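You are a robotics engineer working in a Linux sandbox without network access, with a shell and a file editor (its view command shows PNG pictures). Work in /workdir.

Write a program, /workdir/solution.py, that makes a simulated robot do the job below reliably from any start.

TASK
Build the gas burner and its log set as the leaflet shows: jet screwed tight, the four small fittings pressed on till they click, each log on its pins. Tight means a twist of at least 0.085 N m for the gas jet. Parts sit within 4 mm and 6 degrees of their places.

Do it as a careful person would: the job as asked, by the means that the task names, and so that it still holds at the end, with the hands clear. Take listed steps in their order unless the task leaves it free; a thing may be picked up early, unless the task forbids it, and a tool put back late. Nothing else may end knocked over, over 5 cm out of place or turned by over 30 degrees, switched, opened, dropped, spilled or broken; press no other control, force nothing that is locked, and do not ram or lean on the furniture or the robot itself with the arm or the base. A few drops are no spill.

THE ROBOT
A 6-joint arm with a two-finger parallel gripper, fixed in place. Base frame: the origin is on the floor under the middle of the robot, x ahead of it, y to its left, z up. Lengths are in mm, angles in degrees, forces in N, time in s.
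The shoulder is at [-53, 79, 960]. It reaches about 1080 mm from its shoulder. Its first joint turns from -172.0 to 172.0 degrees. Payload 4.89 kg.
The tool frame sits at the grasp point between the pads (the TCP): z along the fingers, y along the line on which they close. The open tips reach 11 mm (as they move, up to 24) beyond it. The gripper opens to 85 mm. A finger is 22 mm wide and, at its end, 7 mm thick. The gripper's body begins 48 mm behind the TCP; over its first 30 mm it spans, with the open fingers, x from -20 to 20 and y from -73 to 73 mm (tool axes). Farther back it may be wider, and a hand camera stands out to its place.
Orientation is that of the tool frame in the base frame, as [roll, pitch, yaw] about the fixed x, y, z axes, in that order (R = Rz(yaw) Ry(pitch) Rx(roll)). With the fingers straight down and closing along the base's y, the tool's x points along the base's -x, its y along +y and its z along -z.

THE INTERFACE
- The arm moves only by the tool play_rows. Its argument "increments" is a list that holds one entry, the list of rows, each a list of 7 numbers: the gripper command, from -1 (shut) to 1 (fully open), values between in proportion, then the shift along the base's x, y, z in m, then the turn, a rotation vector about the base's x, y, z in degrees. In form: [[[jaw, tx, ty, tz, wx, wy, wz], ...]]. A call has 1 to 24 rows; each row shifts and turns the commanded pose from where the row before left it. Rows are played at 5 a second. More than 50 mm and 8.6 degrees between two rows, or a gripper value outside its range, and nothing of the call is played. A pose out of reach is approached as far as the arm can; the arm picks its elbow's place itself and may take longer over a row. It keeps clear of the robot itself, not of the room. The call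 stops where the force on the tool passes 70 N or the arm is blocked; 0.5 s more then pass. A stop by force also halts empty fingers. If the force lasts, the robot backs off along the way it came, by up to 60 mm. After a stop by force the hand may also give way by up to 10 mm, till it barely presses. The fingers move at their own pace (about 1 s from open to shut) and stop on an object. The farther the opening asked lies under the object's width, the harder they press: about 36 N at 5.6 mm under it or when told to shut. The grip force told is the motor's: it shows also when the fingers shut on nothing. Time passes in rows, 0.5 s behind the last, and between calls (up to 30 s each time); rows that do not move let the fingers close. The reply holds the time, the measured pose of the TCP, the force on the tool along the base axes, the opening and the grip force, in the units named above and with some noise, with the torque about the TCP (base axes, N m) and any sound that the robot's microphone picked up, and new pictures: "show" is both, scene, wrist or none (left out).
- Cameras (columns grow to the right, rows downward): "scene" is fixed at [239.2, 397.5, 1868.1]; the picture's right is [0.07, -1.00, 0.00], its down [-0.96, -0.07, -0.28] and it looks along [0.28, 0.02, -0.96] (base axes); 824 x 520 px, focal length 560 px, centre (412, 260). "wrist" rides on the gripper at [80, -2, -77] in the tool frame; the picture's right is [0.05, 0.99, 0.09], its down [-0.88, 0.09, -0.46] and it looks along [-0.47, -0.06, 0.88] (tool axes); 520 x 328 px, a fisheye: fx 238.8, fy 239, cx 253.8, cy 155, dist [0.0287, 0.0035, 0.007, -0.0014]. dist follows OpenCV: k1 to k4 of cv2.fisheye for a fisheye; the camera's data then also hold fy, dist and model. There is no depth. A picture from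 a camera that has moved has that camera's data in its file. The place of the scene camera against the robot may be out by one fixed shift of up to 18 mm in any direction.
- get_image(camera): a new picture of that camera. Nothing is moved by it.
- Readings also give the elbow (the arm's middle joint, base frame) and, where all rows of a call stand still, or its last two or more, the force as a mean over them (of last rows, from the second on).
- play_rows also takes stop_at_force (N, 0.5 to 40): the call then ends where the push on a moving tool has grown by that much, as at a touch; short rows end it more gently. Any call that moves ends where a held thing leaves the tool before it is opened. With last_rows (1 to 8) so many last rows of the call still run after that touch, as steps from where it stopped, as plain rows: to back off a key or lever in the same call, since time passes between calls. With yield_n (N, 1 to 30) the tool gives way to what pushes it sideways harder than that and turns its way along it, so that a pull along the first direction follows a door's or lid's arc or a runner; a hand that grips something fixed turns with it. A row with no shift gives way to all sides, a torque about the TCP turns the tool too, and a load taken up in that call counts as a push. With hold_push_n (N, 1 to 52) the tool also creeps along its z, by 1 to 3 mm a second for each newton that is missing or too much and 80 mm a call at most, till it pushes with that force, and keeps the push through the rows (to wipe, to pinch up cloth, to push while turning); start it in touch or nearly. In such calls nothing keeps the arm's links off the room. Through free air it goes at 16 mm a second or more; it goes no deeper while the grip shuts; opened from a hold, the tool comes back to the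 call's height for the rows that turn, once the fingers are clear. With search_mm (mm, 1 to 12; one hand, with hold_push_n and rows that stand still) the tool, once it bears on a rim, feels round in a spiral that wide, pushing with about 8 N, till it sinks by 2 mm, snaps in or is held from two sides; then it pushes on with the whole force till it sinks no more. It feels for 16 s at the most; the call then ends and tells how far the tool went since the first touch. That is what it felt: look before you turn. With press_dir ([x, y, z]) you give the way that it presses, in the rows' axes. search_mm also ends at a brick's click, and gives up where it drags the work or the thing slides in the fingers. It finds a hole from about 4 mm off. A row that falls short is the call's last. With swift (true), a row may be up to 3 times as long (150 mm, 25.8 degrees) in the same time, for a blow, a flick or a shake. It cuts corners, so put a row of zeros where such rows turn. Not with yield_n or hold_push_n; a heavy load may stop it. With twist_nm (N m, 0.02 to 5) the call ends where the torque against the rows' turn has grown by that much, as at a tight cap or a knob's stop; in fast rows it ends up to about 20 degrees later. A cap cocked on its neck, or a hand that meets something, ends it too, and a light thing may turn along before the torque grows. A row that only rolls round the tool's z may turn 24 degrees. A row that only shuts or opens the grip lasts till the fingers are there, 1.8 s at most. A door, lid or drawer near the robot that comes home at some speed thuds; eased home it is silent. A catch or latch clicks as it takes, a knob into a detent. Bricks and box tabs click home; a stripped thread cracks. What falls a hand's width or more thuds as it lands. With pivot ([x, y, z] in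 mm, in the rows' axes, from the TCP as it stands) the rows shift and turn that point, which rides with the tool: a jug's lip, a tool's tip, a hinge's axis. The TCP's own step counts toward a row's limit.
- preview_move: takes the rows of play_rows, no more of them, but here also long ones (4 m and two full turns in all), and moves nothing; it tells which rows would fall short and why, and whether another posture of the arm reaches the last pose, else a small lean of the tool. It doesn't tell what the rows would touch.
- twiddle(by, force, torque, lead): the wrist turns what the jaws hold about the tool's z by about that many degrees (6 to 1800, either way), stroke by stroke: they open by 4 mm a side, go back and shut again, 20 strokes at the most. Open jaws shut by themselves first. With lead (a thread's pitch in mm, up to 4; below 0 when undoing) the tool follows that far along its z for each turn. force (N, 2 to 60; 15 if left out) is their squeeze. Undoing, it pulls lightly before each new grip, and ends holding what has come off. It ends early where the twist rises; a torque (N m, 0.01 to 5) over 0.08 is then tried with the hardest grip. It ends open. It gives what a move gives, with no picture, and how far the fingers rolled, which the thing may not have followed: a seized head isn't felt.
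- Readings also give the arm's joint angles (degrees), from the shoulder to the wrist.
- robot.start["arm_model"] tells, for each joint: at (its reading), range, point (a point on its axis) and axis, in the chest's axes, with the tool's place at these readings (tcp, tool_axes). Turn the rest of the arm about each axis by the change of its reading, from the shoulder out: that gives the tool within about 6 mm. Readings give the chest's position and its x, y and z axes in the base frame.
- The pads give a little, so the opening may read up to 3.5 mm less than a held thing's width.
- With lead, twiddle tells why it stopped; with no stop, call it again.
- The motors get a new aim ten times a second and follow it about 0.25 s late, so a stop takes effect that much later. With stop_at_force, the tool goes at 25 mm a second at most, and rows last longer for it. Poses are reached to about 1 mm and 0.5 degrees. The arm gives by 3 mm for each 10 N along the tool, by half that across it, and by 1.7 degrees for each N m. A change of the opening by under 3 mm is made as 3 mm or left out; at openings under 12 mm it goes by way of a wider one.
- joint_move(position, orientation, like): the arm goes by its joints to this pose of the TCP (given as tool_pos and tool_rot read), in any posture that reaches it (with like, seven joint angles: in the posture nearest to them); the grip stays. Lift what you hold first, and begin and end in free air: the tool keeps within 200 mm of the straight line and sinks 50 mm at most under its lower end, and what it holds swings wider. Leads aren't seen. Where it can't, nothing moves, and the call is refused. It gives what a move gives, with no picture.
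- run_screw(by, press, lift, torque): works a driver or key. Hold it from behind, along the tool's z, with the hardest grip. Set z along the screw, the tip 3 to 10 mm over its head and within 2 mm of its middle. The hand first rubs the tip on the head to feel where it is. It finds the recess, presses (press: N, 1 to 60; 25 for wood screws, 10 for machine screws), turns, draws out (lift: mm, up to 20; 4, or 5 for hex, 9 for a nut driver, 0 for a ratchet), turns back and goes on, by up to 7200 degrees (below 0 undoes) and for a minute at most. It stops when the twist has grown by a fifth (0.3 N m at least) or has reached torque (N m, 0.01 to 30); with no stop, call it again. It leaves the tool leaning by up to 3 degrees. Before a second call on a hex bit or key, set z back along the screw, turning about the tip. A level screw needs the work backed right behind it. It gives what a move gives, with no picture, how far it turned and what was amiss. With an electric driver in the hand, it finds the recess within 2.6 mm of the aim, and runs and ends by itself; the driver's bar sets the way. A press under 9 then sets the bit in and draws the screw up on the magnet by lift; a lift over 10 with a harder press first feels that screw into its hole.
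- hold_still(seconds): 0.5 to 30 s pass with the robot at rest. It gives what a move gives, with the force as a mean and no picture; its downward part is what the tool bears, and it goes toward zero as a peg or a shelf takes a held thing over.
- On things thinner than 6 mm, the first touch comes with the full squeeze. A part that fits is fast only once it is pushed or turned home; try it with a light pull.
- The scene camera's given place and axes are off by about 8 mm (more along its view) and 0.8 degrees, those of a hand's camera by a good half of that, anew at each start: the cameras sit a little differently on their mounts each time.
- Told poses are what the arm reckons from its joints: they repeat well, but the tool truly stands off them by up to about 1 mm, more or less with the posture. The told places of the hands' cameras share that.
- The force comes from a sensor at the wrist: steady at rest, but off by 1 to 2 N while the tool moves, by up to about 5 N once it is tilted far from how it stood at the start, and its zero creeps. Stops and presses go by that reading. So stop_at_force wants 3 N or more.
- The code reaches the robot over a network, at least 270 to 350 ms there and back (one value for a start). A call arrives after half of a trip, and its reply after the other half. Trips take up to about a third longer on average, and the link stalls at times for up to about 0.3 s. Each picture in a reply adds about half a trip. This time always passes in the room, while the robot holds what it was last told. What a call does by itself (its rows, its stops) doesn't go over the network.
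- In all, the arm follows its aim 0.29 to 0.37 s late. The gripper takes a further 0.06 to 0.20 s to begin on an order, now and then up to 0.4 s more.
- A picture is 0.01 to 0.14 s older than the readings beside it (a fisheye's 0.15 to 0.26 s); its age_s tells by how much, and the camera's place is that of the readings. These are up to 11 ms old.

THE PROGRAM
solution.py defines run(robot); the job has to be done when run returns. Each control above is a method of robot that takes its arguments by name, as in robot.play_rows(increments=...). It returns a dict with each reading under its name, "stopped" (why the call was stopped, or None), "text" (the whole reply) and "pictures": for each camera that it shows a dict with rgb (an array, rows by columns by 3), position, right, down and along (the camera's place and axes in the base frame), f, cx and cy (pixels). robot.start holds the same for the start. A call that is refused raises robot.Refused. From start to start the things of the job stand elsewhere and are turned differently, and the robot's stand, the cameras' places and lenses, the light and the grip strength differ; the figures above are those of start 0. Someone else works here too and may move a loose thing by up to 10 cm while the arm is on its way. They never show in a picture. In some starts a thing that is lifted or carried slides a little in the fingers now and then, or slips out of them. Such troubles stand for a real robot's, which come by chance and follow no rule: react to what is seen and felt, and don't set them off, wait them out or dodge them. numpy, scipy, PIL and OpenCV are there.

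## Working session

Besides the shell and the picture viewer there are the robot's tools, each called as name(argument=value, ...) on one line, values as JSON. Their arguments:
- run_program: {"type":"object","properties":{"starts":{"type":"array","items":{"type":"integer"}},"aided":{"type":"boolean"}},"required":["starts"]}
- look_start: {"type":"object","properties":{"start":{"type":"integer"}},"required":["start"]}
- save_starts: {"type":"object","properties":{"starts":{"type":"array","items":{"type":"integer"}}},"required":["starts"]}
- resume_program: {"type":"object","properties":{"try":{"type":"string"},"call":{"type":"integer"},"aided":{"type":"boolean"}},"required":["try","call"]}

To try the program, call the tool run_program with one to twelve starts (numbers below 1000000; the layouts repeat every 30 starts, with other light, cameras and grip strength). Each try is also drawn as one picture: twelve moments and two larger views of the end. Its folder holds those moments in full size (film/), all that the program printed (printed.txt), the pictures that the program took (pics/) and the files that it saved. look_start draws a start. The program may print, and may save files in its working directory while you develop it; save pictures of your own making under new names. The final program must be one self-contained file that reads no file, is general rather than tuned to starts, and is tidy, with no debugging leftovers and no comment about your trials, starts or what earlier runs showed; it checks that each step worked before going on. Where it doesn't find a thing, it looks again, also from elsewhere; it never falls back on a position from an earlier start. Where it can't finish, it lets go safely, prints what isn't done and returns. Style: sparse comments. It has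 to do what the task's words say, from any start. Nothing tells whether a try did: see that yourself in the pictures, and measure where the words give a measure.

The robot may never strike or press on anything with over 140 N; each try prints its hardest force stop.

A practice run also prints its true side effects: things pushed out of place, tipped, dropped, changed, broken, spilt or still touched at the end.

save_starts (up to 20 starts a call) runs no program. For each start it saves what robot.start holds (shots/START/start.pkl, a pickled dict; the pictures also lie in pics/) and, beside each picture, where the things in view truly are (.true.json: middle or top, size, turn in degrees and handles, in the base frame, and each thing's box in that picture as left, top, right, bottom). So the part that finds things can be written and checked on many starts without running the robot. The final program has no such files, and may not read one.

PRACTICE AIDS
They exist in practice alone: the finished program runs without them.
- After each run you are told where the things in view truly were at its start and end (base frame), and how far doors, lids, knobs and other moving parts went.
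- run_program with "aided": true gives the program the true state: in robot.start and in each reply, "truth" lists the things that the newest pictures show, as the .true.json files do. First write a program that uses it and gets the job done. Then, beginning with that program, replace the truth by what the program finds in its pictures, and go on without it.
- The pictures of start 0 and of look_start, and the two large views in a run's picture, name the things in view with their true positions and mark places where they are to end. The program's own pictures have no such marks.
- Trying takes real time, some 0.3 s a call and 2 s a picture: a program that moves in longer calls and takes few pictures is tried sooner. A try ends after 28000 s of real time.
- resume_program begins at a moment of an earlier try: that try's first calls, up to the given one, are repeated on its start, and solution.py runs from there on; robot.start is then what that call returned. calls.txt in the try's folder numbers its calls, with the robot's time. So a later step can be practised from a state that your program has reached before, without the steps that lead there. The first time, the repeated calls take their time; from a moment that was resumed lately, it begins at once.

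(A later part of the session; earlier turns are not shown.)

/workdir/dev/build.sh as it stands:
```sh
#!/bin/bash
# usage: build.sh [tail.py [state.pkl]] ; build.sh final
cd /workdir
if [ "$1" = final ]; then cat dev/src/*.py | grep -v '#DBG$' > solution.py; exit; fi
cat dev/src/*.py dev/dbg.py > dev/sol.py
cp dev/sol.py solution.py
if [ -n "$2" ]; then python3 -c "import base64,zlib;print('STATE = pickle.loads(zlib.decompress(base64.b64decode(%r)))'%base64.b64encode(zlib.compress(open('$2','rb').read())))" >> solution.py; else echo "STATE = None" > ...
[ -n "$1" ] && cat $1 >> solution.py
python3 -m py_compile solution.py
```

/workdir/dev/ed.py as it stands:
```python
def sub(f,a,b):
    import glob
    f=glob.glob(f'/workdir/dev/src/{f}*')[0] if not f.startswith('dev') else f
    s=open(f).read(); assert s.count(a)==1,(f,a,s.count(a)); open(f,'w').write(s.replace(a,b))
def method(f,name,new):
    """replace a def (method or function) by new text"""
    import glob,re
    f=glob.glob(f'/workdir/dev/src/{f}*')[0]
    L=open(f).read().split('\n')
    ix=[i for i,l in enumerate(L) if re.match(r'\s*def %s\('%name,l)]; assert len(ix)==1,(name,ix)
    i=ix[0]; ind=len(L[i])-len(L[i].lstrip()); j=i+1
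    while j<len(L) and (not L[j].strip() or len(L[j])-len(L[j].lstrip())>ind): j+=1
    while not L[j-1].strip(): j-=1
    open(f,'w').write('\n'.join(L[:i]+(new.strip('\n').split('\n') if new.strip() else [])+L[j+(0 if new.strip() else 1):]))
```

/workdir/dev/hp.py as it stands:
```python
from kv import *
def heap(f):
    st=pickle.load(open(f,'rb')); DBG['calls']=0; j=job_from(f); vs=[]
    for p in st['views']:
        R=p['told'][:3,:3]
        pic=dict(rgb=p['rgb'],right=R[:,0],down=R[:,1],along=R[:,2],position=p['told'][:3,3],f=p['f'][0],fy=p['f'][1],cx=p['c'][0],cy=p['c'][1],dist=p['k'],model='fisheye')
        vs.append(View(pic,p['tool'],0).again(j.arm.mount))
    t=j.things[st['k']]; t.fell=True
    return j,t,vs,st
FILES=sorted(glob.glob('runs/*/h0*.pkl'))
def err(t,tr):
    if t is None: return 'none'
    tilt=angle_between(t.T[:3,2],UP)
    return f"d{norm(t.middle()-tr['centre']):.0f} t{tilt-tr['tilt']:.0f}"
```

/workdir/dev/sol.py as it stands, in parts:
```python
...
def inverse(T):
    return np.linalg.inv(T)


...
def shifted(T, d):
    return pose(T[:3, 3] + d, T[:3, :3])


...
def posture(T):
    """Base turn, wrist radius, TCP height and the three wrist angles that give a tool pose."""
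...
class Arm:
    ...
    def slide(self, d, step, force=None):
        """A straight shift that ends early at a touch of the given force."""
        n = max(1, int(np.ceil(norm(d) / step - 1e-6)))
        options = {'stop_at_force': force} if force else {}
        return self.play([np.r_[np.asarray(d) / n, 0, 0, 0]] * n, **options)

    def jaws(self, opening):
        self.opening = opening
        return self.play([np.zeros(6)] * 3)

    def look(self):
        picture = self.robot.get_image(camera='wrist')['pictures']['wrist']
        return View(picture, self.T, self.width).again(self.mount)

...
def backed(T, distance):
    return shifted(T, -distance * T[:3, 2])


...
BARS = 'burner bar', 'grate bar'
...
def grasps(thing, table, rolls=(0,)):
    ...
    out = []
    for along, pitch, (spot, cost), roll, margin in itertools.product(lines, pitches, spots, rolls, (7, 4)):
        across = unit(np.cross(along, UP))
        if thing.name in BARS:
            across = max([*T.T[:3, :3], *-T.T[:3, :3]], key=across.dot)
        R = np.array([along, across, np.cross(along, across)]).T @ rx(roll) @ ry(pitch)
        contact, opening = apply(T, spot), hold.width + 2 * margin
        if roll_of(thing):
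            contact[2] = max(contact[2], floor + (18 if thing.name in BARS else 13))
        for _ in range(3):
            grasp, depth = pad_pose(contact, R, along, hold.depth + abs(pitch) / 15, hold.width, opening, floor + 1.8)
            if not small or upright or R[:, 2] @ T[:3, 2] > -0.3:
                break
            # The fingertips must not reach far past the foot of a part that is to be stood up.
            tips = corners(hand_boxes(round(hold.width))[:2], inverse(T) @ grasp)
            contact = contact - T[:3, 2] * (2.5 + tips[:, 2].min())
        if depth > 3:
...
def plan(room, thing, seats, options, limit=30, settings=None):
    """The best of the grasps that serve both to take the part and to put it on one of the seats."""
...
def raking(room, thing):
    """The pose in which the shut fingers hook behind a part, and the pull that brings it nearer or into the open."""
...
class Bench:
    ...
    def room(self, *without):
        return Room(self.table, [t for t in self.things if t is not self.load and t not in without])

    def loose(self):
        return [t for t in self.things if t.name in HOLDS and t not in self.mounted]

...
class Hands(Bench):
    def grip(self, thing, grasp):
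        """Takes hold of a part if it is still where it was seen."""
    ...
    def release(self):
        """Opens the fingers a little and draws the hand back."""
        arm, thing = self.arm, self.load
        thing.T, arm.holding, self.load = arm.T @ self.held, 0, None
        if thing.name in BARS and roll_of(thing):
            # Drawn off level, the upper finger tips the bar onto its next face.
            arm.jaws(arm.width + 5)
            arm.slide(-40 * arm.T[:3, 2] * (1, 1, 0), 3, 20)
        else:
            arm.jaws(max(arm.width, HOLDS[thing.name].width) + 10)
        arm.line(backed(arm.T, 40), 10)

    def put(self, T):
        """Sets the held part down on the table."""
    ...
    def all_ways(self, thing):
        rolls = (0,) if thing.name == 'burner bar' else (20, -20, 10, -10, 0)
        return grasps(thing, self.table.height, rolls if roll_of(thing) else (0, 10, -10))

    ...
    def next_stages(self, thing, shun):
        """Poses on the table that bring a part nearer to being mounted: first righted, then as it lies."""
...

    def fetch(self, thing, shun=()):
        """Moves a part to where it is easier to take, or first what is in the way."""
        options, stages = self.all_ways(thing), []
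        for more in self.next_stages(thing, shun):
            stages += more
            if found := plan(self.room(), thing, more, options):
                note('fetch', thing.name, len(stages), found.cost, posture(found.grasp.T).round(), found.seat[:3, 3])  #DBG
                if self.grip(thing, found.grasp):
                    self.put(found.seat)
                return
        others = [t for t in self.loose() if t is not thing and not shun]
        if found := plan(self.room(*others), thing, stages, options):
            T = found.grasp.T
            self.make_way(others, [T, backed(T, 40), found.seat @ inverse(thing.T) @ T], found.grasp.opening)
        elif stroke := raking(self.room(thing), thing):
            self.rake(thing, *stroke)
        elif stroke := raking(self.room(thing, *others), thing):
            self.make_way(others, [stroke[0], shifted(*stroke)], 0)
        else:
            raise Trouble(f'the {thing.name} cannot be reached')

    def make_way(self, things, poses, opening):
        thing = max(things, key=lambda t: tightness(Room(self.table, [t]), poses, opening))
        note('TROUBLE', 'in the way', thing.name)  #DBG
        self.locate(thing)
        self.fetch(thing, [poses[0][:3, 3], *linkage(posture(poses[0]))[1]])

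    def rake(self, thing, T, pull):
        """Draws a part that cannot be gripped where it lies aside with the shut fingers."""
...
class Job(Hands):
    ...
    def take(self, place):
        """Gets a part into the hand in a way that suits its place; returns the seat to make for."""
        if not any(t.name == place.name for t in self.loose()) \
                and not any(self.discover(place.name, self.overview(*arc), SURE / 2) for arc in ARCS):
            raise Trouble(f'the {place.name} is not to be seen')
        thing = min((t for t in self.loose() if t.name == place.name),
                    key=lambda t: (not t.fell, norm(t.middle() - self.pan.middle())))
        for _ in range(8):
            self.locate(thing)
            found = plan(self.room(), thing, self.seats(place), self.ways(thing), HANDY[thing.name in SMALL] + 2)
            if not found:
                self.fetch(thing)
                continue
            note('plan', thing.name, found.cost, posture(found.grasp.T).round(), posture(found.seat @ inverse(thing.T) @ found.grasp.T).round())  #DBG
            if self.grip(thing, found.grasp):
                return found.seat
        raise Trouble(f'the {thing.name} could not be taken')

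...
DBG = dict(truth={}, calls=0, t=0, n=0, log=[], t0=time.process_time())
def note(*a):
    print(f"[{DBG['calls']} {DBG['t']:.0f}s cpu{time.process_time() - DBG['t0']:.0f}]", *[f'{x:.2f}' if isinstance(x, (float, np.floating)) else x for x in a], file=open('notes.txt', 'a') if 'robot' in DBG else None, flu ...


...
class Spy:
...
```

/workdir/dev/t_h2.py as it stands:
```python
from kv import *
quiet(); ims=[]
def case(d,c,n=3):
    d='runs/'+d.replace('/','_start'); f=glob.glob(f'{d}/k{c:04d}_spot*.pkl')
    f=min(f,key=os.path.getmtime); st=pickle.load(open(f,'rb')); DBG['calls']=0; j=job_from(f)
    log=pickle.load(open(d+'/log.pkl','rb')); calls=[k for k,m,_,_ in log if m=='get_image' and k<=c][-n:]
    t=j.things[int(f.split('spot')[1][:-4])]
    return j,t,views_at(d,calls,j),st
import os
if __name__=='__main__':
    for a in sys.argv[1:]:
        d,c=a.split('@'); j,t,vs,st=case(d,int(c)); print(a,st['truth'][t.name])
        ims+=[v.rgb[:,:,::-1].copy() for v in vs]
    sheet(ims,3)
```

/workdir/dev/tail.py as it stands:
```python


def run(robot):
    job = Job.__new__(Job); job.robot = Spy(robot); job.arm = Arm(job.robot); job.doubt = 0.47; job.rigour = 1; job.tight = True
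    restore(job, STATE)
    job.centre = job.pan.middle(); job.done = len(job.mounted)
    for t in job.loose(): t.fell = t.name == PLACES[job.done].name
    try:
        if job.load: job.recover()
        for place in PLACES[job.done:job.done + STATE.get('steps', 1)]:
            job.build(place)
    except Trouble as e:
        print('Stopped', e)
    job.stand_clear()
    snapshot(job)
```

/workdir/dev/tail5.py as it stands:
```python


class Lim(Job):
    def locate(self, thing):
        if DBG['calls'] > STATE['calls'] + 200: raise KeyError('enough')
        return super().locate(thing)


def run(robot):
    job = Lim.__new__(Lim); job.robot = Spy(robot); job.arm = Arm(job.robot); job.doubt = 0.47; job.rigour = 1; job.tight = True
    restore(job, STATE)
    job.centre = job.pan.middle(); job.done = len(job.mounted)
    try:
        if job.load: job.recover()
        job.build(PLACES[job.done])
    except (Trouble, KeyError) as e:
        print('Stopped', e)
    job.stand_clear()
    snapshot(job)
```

```bash
cd /workdir; d=$(ls -d runs/080*); echo $d; grep -v "play_rows  {'hardest" $d/notes.txt | grep -v "snapshot\|lifted\|ease\|register" | cut -c1-150 | head -50
```

```text
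runs/080_start489
[264 845s cpu11] spot burner bar 0.91 off [-0.7  0.5  0.8] yaw 62.0 tilt 180
[264 845s cpu12] orient -177.80 off [-0.7  0.5  0.7] yaw 62.0 tilt 180
[264 845s cpu16] fetch burner bar 8 4.49 [-30. 713. 784.  -2.  90.  88.] [ 786.27 -273.29  773.89]
[267 866s cpu16] last look 0.96 [0.57 0.1  0.  ] off [-0.1  0.6  0.7] yaw 62.0 tilt 180
[270 873s cpu16] gripped 26.10 [-1.3 -0.6  0.2] [0.31 0.28 0.24]
[273 880s cpu16] measure 4 [ 0.38 -0.07  0.17] [-0.    0.06  0.13] 0.70 off [-0.2 -0.1  0.6] yaw 150.0 tilt 138
[276 887s cpu16]    > play_rows stopped in row 6: TOUCH {'hardest press of base, trunk or arm so far': '75 N', 'stops so far': 2} [-1.7, 1.0, 3.8] 26.
[276 887s cpu16] put -0.41 [-1.7  1.   3.8]
[287 916s cpu20] spot burner bar 1.13 off [0.1 0.2 0.8] yaw 149.0 tilt 180
[287 916s cpu20] orient -179.86 off [-0.1  0.3  0.8] yaw 149.0 tilt 180
[287 916s cpu22] fetch burner bar 8 4.53 [-32. 619. 784.   0.  90.  -1.] [ 786.27 -273.29  773.89]
[291 933s cpu22] last look 0.95 [ 0.22 -0.45  0.  ] off [ 0.2 -0.1  0.8] yaw 149.0 tilt 180
[296 943s cpu23] gripped 26.10 [-1.4 -1.4  0.1] [0.43 0.29 0.13]
[299 949s cpu23] measure 4 [-0.13 -0.02  0.05] [ 0.02  0.04 -0.13] 0.73 off [-0.8 -0.4  0.5] yaw 150.0 tilt 136
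[302 956s cpu23]    > play_rows stopped in row 6: TOUCH {'hardest press of base, trunk or arm so far': '75 N', 'stops so far': 2} [-2.2, 0.8, 4.2] 26.
[302 956s cpu23] put -0.28 [-2.2  0.8  4.2]
[314 991s cpu28] spot burner bar 1.00 off [ 0.  -0.4  1.1] yaw 150.0 tilt 180
[314 991s cpu28] orient -175.23 off [ 0.  -0.4  1.1] yaw 150.0 tilt 180
[314 991s cpu30] fetch burner bar 8 4.63 [-31. 626. 784.  -0.  95.  -1.] [ 786.27 -273.29  773.89]
[317 1003s cpu30] last look 0.91 [ 0.06  0.47 -0.  ] off [0.1 0.  1.1] yaw 150.0 tilt 180
[319 1008s cpu30] gripped 26.10 [-0.4 -0.2 -0.1] [-0.31  0.14  0.69]
[322 1015s cpu30] measure 4 [0.09 0.23 0.23] [ 0.06  0.93 -0.59] 0.66 off [1.8 3.1 2.9] yaw 147.0 tilt 138
[327 1024s cpu30]    > play_rows stopped in row 6: TOUCH {'hardest press of base, trunk or arm so far': '75 N', 'stops so far': 2} [-3.5, 0.6, 1.9] 26
[327 1024s cpu30] put 3.48 [-3.5  0.6  1.9]
[338 1053s cpu36] spot burner bar 1.09 off [-0.   0.2  0.7] yaw 148.0 tilt 180
[338 1053s cpu36] orient 178.94 off [-0.   0.4  0.6] yaw 148.0 tilt 180
[338 1053s cpu38] fetch burner bar 8 4.03 [-32. 621. 784.   0.  89.   0.] [ 779.55 -275.09  773.89]
[342 1072s cpu38] last look 0.90 [ 0.41 -0.12  0.  ] off [0.4 0.3 0.6] yaw 148.0 tilt 180
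[345 1078s cpu38] gripped 26.10 [-1.2 -1.1  0.4] [-0.13  0.21  0.03]
[349 1087s cpu39] measure 4 [-0.2   0.21 -0.07] [-0.04 -0.11  0.15] 0.73 off [1.1 0.6 1. ] yaw 60.0 tilt 137
[352 1094s cpu39]    > play_rows stopped in row 6: TOUCH {'hardest press of base, trunk or arm so far': '75 N', 'stops so far': 2} [-1.6, -0.4, 1.5] 2
[352 1094s cpu39] put 0.07 [-1.6 -0.4  1.5]
[364 1126s cpu43] spot burner bar 1.14 off [0.4 0.  0.9] yaw 61.0 tilt 180
[364 1126s cpu44] orient 177.45 off [0.5 0.2 0.9] yaw 61.0 tilt 180
[364 1126s cpu48] fetch burner bar 8 4.04 [-28. 669. 784.   3.  90.  91.] [ 779.55 -275.09  773.89]
[368 1146s cpu48] last look 0.97 [ 0.38 -0.07  0.  ] off [0.9 0.2 0.9] yaw 61.0 tilt 180
[371 1153s cpu48] gripped 26.10 [-1.1 -0.9 -0.4] [ 0.32  0.39 -0.16]
[374 1159s cpu48] measure 4 [ 0.17 -0.   -0.03] [-0.04 -0.51  0.3 ] 0.64 off [ 0.3 -0.2  0.6] yaw 60.0 tilt 139
[377 1166s cpu48]    > play_rows stopped in row 6: TOUCH {'hardest press of base, trunk or arm so far': '75 N', 'stops so far': 2} [-1.9, -0.3, 1.3] 2
[377 1166s cpu48] put -0.35 [-1.9 -0.3  1.3]
[389 1197s cpu52] spot burner bar 1.14 off [0.2 0.3 0.8] yaw 61.0 tilt 180
[389 1197s cpu52] orient 177.17 off [0.3 0.5 0.8] yaw 61.0 tilt 180
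[389 1197s cpu55] fetch burner bar 8 4.00 [-28. 667. 784.   3.  90.  91.] [ 779.55 -275.09  773.89]
[393 1216s cpu55] last look 0.94 [ 0.08 -0.14  0.  ] off [0.3 0.3 0.8] yaw 61.0 tilt 180
[398 1226s cpu55] gripped 26.10 [-1.1 -0.7 -0.9] [ 0.18 -0.12  0.15]
[401 1232s cpu55] measure 4 [ 0.1   0.24 -0.02] [-0.05 -0.18  0.15] 0.65 off [0.4 0.3 0.5] yaw 60.0 tilt 139
[404 1239s cpu55]    > play_rows stopped in row 6: TOUCH {'hardest press of base, trunk or arm so far': '75 N', 'stops so far': 2} [-2.2, -0.6, -1.3] 
[404 1239s cpu55] put -0.18 [-2.2 -0.6 -1.3]
[416 1270s cpu63] spot burner bar 1.09 off [0.6 0.5 0.7] yaw 61.0 tilt 180
[416 1270s cpu63] orient 175.07 off [0.7 0.6 0.7] yaw 61.0 tilt 180
```

```bash
cd /workdir; PYTHONPATH=dev python3 - <<'E'
from ed import *
sub('06',"(18 if thing.name in BARS else 13)","(16 if thing.name in BARS else 13)")
sub('08',"arm.jaws(arm.width + 5)","arm.jaws(arm.width + 1.5)")
E
sed -i 's/+ 200:/+ 130:/' dev/tail5.py; dev/build.sh dev/tail5.py runs/079_start489/k0254_spot4.pkl
```

```text
(no output)
```

resume_program(try="079_start489", call=254, aided=true)

```text
start 489: the program ran to its end; ended at 1189 s after 133 calls; force stops 0; side effects: none; picture: runs/081_start489/film.png
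truly, at the start (base frame, mm): burner bar middle [634.0, -267.0, 763.0], turned 128.0 degrees; grate bar middle [250.0, -287.0, 787.0], turned 138.0 degrees; grate bar middle [192.0, -524.0, 787.0], turned -76.0 degrees; oak log middle [879.0, -64.0, 773.0], turned -66.0 degrees; ash log middle [676.0, -134.0, 773.0], turned -22.0 degrees; birch log middle [63.0, -568.0, 760.0], turned -35.0 degrees; charred log middle [444.0, -772.0, 760.0], turned 126.0 degrees; birch log middle [244.0, -737.0, 760.0], turned -30.0 degrees; gas jet middle [232.0, -406.0, 758.0], turned -159.0 degrees; pilot hood middle [168.0, -481.0, 757.0], turned -151.0 degrees; spark electrode middle [290.0, -619.0, 757.0], turned -32.0 degrees; flame sensor middle [119.0, -647.0, 755.0], turned 147.0 degrees; igniter button middle [396.0, -584.0, 759.0], turned -145.0 degrees; burner pan middle [445.0, -361.0, 773.0], turned -139.0 degrees; wooden rest middle [617.0, -228.0, 752.0], turned -132.0 degrees; leaflet middle [735.0, -578.0, 881.0], turned -142.0 degrees
truly, at the end (base frame, mm): burner bar middle [791.0, -285.0, 759.0], turned 60.0 degrees; grate bar middle [250.0, -287.0, 787.0], turned 138.0 degrees; grate bar middle [192.0, -524.0, 787.0], turned -76.0 degrees; oak log middle [879.0, -64.0, 773.0], turned -66.0 degrees; ash log middle [695.0, -12.0, 773.0], turned -120.0 degrees; birch log middle [63.0, -568.0, 760.0], turned -35.0 degrees; charred log middle [444.0, -772.0, 760.0], turned 126.0 degrees; birch log middle [244.0, -737.0, 760.0], turned -30.0 degrees; gas jet middle [549.0, -295.0, 780.0], turned -140.0 degrees; pilot hood middle [168.0, -481.0, 757.0], turned -151.0 degrees; spark electrode middle [290.0, -619.0, 757.0], turned -32.0 degrees; flame sensor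 middle [119.0, -647.0, 755.0], turned 147.0 degrees; igniter button middle [396.0, -584.0, 759.0], turned -145.0 degrees; wooden rest middle [617.0, -229.0, 752.0], turned -132.0 degrees; leaflet middle [735.0, -578.0, 881.0], turned -142.0 degrees; burner pan middle [445.0, -361.0, 773.0], turned -139.0 degrees
Stopped 'enough'
```

```bash
cd /workdir; d=$(ls -d runs/081*); echo $d; grep "orient\|put\|TROUBLE\|check\|fetch\|plan" $d/notes.txt | cut -c1-130 | head -30
```

```text
runs/081_start489
[264 845s cpu8] orient -177.54 off [-0.6  0.7  0.6] yaw 62.0 tilt 180
[264 845s cpu13] fetch burner bar 8 4.95 [-30. 714. 782.  -2.  90.  88.] [ 786.27 -273.29  773.89]
[278 888s cpu13] put -0.15 [-2.1 -0.1  4.3]
[290 923s cpu19] orient -178.20 off [-0.4 -0.4  1. ] yaw 149.0 tilt 180
[290 923s cpu21] fetch burner bar 8 5.07 [-31. 624. 782.  -0.  92.  -0.] [ 786.27 -273.29  773.89]
[302 956s cpu21] put -0.07 [-2.   0.9  2.7]
[313 985s cpu24] orient 179.23 off [-0.6  1.1  0.8] yaw 150.0 tilt 180
[313 985s cpu27] fetch burner bar 8 4.51 [-32. 619. 782.   0.  89.  -2.] [ 779.55 -275.09  773.89]
[329 1028s cpu27] put 0.31 [-1.6 -0.3  1.1]
[341 1064s cpu33] orient -179.82 off [-0.3  0.5  0.9] yaw 61.0 tilt 180
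[341 1064s cpu38] fetch burner bar 8 5.11 [-28. 682. 782.  -0.  90.  91.] [ 786.27 -273.29  773.89]
[356 1105s cpu38] put 0.16 [-2.9 -0.1  1.8]
[367 1135s cpu42] orient 179.64 off [-0.5  0.4  0.8] yaw 149.0 tilt 180
[367 1135s cpu45] fetch burner bar 8 4.58 [-32. 620. 782.   0.  90.  -1.] [ 779.55 -275.09  773.89]
[383 1178s cpu45] put 0.19 [-2.6 -0.6  0.6]
```

```bash
cd /workdir; cat > dev/tail6.py <<'E'


def run(robot):
    arm = Arm(Spy(robot)); arm.opening = 0
    def say(tag):
        arm.look(); t = DBG['truth']['burner bar'][0]
        print(tag, t['tilt'], np.round(t['centre'], 1), arm.width, arm.force, arm.T[:3, 3])
    say('held')
    arm.jaws(arm.width + 1.5); say('open')
    for _ in range(6):
        arm.slide(-6 * arm.T[:3, 2] * (1, 1, 0), 3, 20); say('slide')
E
dev/build.sh dev/tail6.py; sed -n '276,281p' runs/081_start489/calls.txt
```

```text
276 882.9 s play_rows
277 885.0 s play_rows
278 887.5 s play_rows
279 889.8 s play_rows
280 892.8 s play_rows
281 894.9 s play_rows
```

resume_program(try="081_start489", call=278, aided=true)

```text
start 489: the program ran to its end; ended at 903 s after 16 calls; force stops 0; side effects: none; picture: runs/082_start489/film.png
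truly, at the start (base frame, mm): burner bar middle [634.0, -267.0, 763.0], turned 128.0 degrees; grate bar middle [250.0, -287.0, 787.0], turned 138.0 degrees; grate bar middle [192.0, -524.0, 787.0], turned -76.0 degrees; oak log middle [879.0, -64.0, 773.0], turned -66.0 degrees; ash log middle [676.0, -134.0, 773.0], turned -22.0 degrees; birch log middle [63.0, -568.0, 760.0], turned -35.0 degrees; charred log middle [444.0, -772.0, 760.0], turned 126.0 degrees; birch log middle [244.0, -737.0, 760.0], turned -30.0 degrees; gas jet middle [232.0, -406.0, 758.0], turned -159.0 degrees; pilot hood middle [168.0, -481.0, 757.0], turned -151.0 degrees; spark electrode middle [290.0, -619.0, 757.0], turned -32.0 degrees; flame sensor middle [119.0, -647.0, 755.0], turned 147.0 degrees; igniter button middle [396.0, -584.0, 759.0], turned -145.0 degrees; burner pan middle [445.0, -361.0, 773.0], turned -139.0 degrees; wooden rest middle [617.0, -228.0, 752.0], turned -132.0 degrees; leaflet middle [735.0, -578.0, 881.0], turned -142.0 degrees
truly, at the end (base frame, mm): burner bar middle [808.0, -315.0, 759.0], turned 62.0 degrees; grate bar middle [250.0, -287.0, 787.0], turned 138.0 degrees; grate bar middle [192.0, -524.0, 787.0], turned -76.0 degrees; oak log middle [879.0, -64.0, 773.0], turned -66.0 degrees; ash log middle [695.0, -12.0, 773.0], turned -120.0 degrees; birch log middle [63.0, -568.0, 760.0], turned -35.0 degrees; charred log middle [444.0, -772.0, 760.0], turned 126.0 degrees; birch log middle [244.0, -737.0, 760.0], turned -30.0 degrees; gas jet middle [549.0, -295.0, 780.0], turned -140.0 degrees; pilot hood middle [168.0, -481.0, 757.0], turned -151.0 degrees; spark electrode middle [290.0, -619.0, 757.0], turned -32.0 degrees; flame sensor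 middle [119.0, -647.0, 755.0], turned 147.0 degrees; igniter button middle [396.0, -584.0, 759.0], turned -145.0 degrees; wooden rest middle [617.0, -228.0, 752.0], turned -132.0 degrees; leaflet middle [735.0, -578.0, 881.0], turned -142.0 degrees; burner pan middle [445.0, -361.0, 773.0], turned -139.0 degrees
held 180 [ 808. -315.  759.] 0.0 [-2.8  0.7  3.9] [ 755.4 -246.7  781.6]
open 180 [ 808. -315.  759.] 0.0 [-2.5  0.6  4.1] [ 755.4 -246.7  781.6]
slide 180 [ 808. -315.  759.] 0.0 [-2.9  0.4  3.6] [ 758.2 -243.6  781.8]
slide 180 [ 808. -315.  759.] 0.0 [-2.8  1.1  3.8] [ 760.2 -239.2  781. ]
slide 180 [ 808. -315.  759.] 0.0 [-2.3  0.5  4. ] [ 762.4 -235.6  781.2]
slide 180 [ 808. -315.  759.] 0.0 [-3.2  0.6  3.7] [ 764.8 -232.4  781.2]
slide 180 [ 808. -315.  759.] 0.0 [-3.1  0.7  3.6] [ 766.2 -228.6  781.6]
slide 180 [ 808. -315.  759.] 0.0 [-3.5  0.   3.8] [ 768.2 -225.2  781.6]
```

```bash
cd /workdir; PYTHONPATH=dev python3 - <<'E'
from ed import *
sub('06',"(16 if thing.name in BARS else 13)","(18 if thing.name in BARS else 13)")
sub('08',"arm.jaws(arm.width + 1.5)","arm.jaws(arm.width + 4)")
E
dev/build.sh dev/tail5.py runs/079_start489/k0145_spot4.pkl
```

```text
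(no output)
```

resume_program(try="079_start489", call=145, aided=true)

```text
start 489: the program ran to its end; ended at 741 s after 91 calls; force stops 0; side effects: none; picture: runs/083_start489/film.png
truly, at the start (base frame, mm): burner bar middle [634.0, -267.0, 763.0], turned 128.0 degrees; grate bar middle [250.0, -287.0, 787.0], turned 138.0 degrees; grate bar middle [192.0, -524.0, 787.0], turned -76.0 degrees; oak log middle [879.0, -64.0, 773.0], turned -66.0 degrees; ash log middle [676.0, -134.0, 773.0], turned -22.0 degrees; birch log middle [63.0, -568.0, 760.0], turned -35.0 degrees; charred log middle [444.0, -772.0, 760.0], turned 126.0 degrees; birch log middle [244.0, -737.0, 760.0], turned -30.0 degrees; gas jet middle [232.0, -406.0, 758.0], turned -159.0 degrees; pilot hood middle [168.0, -481.0, 757.0], turned -151.0 degrees; spark electrode middle [290.0, -619.0, 757.0], turned -32.0 degrees; flame sensor middle [119.0, -647.0, 755.0], turned 147.0 degrees; igniter button middle [396.0, -584.0, 759.0], turned -145.0 degrees; burner pan middle [445.0, -361.0, 773.0], turned -139.0 degrees; wooden rest middle [617.0, -228.0, 752.0], turned -132.0 degrees; leaflet middle [735.0, -578.0, 881.0], turned -142.0 degrees
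truly, at the end (base frame, mm): burner bar middle [459.0, -372.0, 793.0], turned -139.0 degrees; grate bar middle [250.0, -287.0, 787.0], turned 138.0 degrees; grate bar middle [192.0, -524.0, 787.0], turned -76.0 degrees; oak log middle [879.0, -64.0, 773.0], turned -66.0 degrees; ash log middle [676.0, -134.0, 773.0], turned -22.0 degrees; birch log middle [63.0, -568.0, 760.0], turned -35.0 degrees; charred log middle [444.0, -772.0, 760.0], turned 126.0 degrees; birch log middle [244.0, -737.0, 760.0], turned -30.0 degrees; pilot hood middle [168.0, -481.0, 757.0], turned -151.0 degrees; spark electrode middle [290.0, -619.0, 757.0], turned -32.0 degrees; flame sensor middle [119.0, -647.0, 755.0], turned 147.0 degrees; igniter button middle [396.0, -584.0, 759.0], turned -145.0 degrees; burner pan middle [445.0, -361.0, 773.0], turned -139.0 degrees; wooden rest middle [617.0, -228.0, 752.0], turned -132.0 degrees; leaflet middle [735.0, -578.0, 881.0], turned -142.0 degrees
```

```bash
cd /workdir; d=$(ls -d runs/083*); echo $d; grep "orient\|put\|TROUBLE\|check\|fetch\|plan" $d/notes.txt | cut -c1-130 | head -30
```

```text
runs/083_start489
[154 522s cpu7] orient 91.49 off [-0.2 -0.2  1. ] yaw 60.0 tilt 90
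[154 522s cpu10] fetch burner bar 8 3.42 [-29. 693. 784.  -1.  90.  91.] [ 769.31 -294.95  759.57]
[167 558s cpu10] put -1.49 [-1.6  1.  -0.3]
[179 590s cpu26] orient 87.08 off [0.4 0.2 0.9] yaw 62.0 tilt 90
[179 590s cpu29] fetch burner bar 8 3.32 [-29. 671. 784.   3.  90.  88.] [ 769.31 -294.95  759.57]
[195 644s cpu29] put -1.84 [-1.6  1.2 -0.6]
[207 675s cpu32] orient 0 off [0.7 0.5 0.3] yaw 60.0 tilt 1
[207 675s cpu32] plan burner bar 0.00 [-29. 663. 778.  -0.  91.  91.] [ -62.  426.  815.   -0.   90. -103.]
[235 738s cpu34] check burner bar [0.33 0.03 0.48] [-0.14 -0.31 -0.04] 0.79 off [-0.7 -0.8  1.3] yaw -139.0 tilt 0
```

```bash
cd /workdir; PYTHONPATH=dev python3 - <<'E'
from ed import *
method('08','fetch','''    def fetch(self, thing, shun=()):
        """Moves a part to where it is easier to take, or first what is in the way; tells whether there was a way."""
        options, stages = self.all_ways(thing), []
        for more in self.next_stages(thing, shun):
            stages += more
            if found := plan(self.room(), thing, more, options):
                note('fetch', thing.name, len(stages), found.cost, posture(found.grasp.T).round(), found.seat[:3, 3])  #DBG
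                if self.grip(thing, found.grasp):
                    self.put(found.seat)
                return True
        others = [t for t in self.loose() if t is not thing and not shun]
        if found := plan(self.room(*others), thing, stages, options):
            T = found.grasp.T
            if self.make_way(others, [T, backed(T, 40), found.seat @ inverse(thing.T) @ T], found.grasp.opening):
                return True
        if stroke := raking(self.room(thing), thing):
            self.rake(thing, *stroke)
            return True
        stroke = raking(self.room(thing, *others), thing)
        return bool(stroke) and self.make_way(others, [stroke[0], shifted(*stroke)], 0)
''')
sub('08',"        self.fetch(thing, [poses","        return self.fetch(thing, [poses")
sub('09',"""            if not found:
                self.fetch(thing)
                continue
            note('plan', thing.name, found.cost, posture(found.grasp.T).round(), posture(found.seat @ inverse(thing.T) @ found.grasp.T).round())  #DBG
            if self.grip(thing, found.grasp):
                return found.seat
""","""            if found: note('plan', thing.name, found.cost, posture(found.grasp.T).round(), posture(found.seat @ inverse(thing.T) @ found.grasp.T).round())  #DBG
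            if found and self.grip(thing, found.grasp):
                return found.seat
            if not found and not self.fetch(thing):
                break
""")
E
dev/build.sh; cat dev/t_h3.py | head -40; ls runs/079_start484/k02[01]*
```

```text
from t_h2 import *
import hp
for a in sys.argv[1:]:
    if '@' in a:
        d,c=a.split('@'); j,t,vs,st=case(d,int(c)); j.spot(t,vs,disc(t.middle(),40))
    else:
        j,t,vs,st=hp.heap(hp.FILES[int(a)]); vs=vs[6:]; j.spot(t,vs,disc(np.array(st['true']['centre']),40))
    j.review(t,vs); t0=time.time()
    o=f"{a} {t.name[:5]} tilt {angle_between(t.T[:3,2],UP):.0f} r {norm((t.middle()-SHOULDER)[:2]):.0f}"
    opts=j.all_ways(t)
    for s in j.next_stages(t,()):
        p=plan(j.room(),t,s,opts); o+=f" | {len(s)} {p and round(p.cost,1)} {time.time()-t0:.0f}s"
        if p: break
    print(o,flush=True)
runs/079_start484/k0205_spot4.pkl
runs/079_start484/k0213_spot3.pkl
runs/079_start484/k0213_spot4.pkl
runs/079_start484/k0216_spot3.pkl
```

```bash
cd /workdir; dev/build.sh dev/tail5.py runs/079_start484/k0213_spot3.pkl
```

```text
(no output)
```

resume_program(try="079_start484", call=213, aided=true)

```text
start 484: the program ran to its end; ended at 1044 s after 112 calls; force stops 0; side effects: none; picture: runs/084_start484/film.png
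truly, at the start (base frame, mm): burner bar middle [254.0, 711.0, 748.0], turned 64.0 degrees; grate bar middle [676.0, 516.0, 772.0], turned -44.0 degrees; grate bar middle [650.0, 369.0, 772.0], turned -34.0 degrees; oak log middle [165.0, 747.0, 758.0], turned 59.0 degrees; ash log middle [-33.0, 827.0, 758.0], turned 174.0 degrees; birch log middle [820.0, 342.0, 745.0], turned -57.0 degrees; charred log middle [814.0, 648.0, 745.0], turned -135.0 degrees; birch log middle [644.0, 716.0, 745.0], turned 145.0 degrees; gas jet middle [402.0, 471.0, 743.0], turned 125.0 degrees; pilot hood middle [686.0, 279.0, 742.0], turned -31.0 degrees; spark electrode middle [751.0, 471.0, 742.0], turned 71.0 degrees; flame sensor middle [443.0, 777.0, 740.0], turned 38.0 degrees; igniter button middle [468.0, 386.0, 744.0], turned -63.0 degrees; burner pan middle [432.0, 622.0, 758.0], turned -30.0 degrees
truly, at the end (base frame, mm): burner bar middle [439.0, 639.0, 778.0], turned -30.0 degrees; grate bar middle [676.0, 516.0, 772.0], turned -44.0 degrees; grate bar middle [650.0, 369.0, 772.0], turned -34.0 degrees; oak log middle [165.0, 747.0, 758.0], turned 59.0 degrees; ash log middle [287.0, 502.0, 758.0], turned -30.0 degrees; birch log middle [820.0, 342.0, 745.0], turned -57.0 degrees; charred log middle [814.0, 648.0, 745.0], turned -135.0 degrees; birch log middle [644.0, 716.0, 745.0], turned 145.0 degrees; pilot hood middle [686.0, 279.0, 742.0], turned -31.0 degrees; flame sensor middle [444.0, 775.0, 740.0], turned -15.0 degrees; igniter button middle [468.0, 386.0, 744.0], turned -63.0 degrees; burner pan middle [432.0, 622.0, 758.0], turned -30.0 degrees; wooden rest middle [245.0, 727.0, 737.0], turned -30.0 degrees; leaflet middle [563.0, 960.0, 866.0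], turned -33.0 degrees
```

```bash
cd /workdir; d=$(ls -d runs/084*); echo $d; grep "orient\|put\|TROUBLE\|check\|fetch\|plan\|rake" $d/notes.txt | cut -c1-130 | head -30
```

```text
runs/084_start484
[222 703s cpu9] orient -90.11 off [-0.1  0.2 -2.1] yaw -4.0 tilt 90
[222 703s cpu22] TROUBLE in the way ash log
[225 736s cpu34] rake burner bar [ 76. 649. 767.   9.  87. 160.] [  2.4  -19.85  -0.  ]
[232 772s cpu34] raked [-0.1  0.7  0.4] [  2.35 -19.85  -0.1 ]
[243 805s cpu50] orient -91.51 off [-5.3  1.2 -3.4] yaw -7.0 tilt 90
[243 805s cpu62] TROUBLE in the way ash log
[246 844s cpu65] fetch ash log 8 5.42 [ 87. 722. 760.  -0.  90.  93.] [286.16 502.53 733.41]
[261 888s cpu66] put 0.10 [-0.2  0.4  0.2]
[272 917s cpu73] orient -89.72 off [ 0.9  0.3 -2.4] yaw -7.0 tilt 90
[272 917s cpu76] fetch burner bar 8 3.13 [ 83. 663. 768.   0.  90. -90.] [-21.05 764.55 743.75]
[288 958s cpu76] put -1.18 [ 0.6 -0.4 -2.7]
[300 990s cpu81] orient 0 off [-0.7  0.5 -1.2] yaw 2.0 tilt 1
[300 990s cpu83] plan burner bar 0.00 [ 83. 658. 762.  -1.  89. -99.] [  46.  632.  799.   -0.   90. -104.]
[324 1040s cpu84] check burner bar [ 0.33  0.38 -0.13] [-0.48 -0.2  -0.12] 0.80 off [-1.   0.2  0.6] yaw -30.0 tilt 0
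```

```bash
cd /workdir; cp -r dev/src dev/bak/19; dev/build.sh
```

```text
(no output)
```

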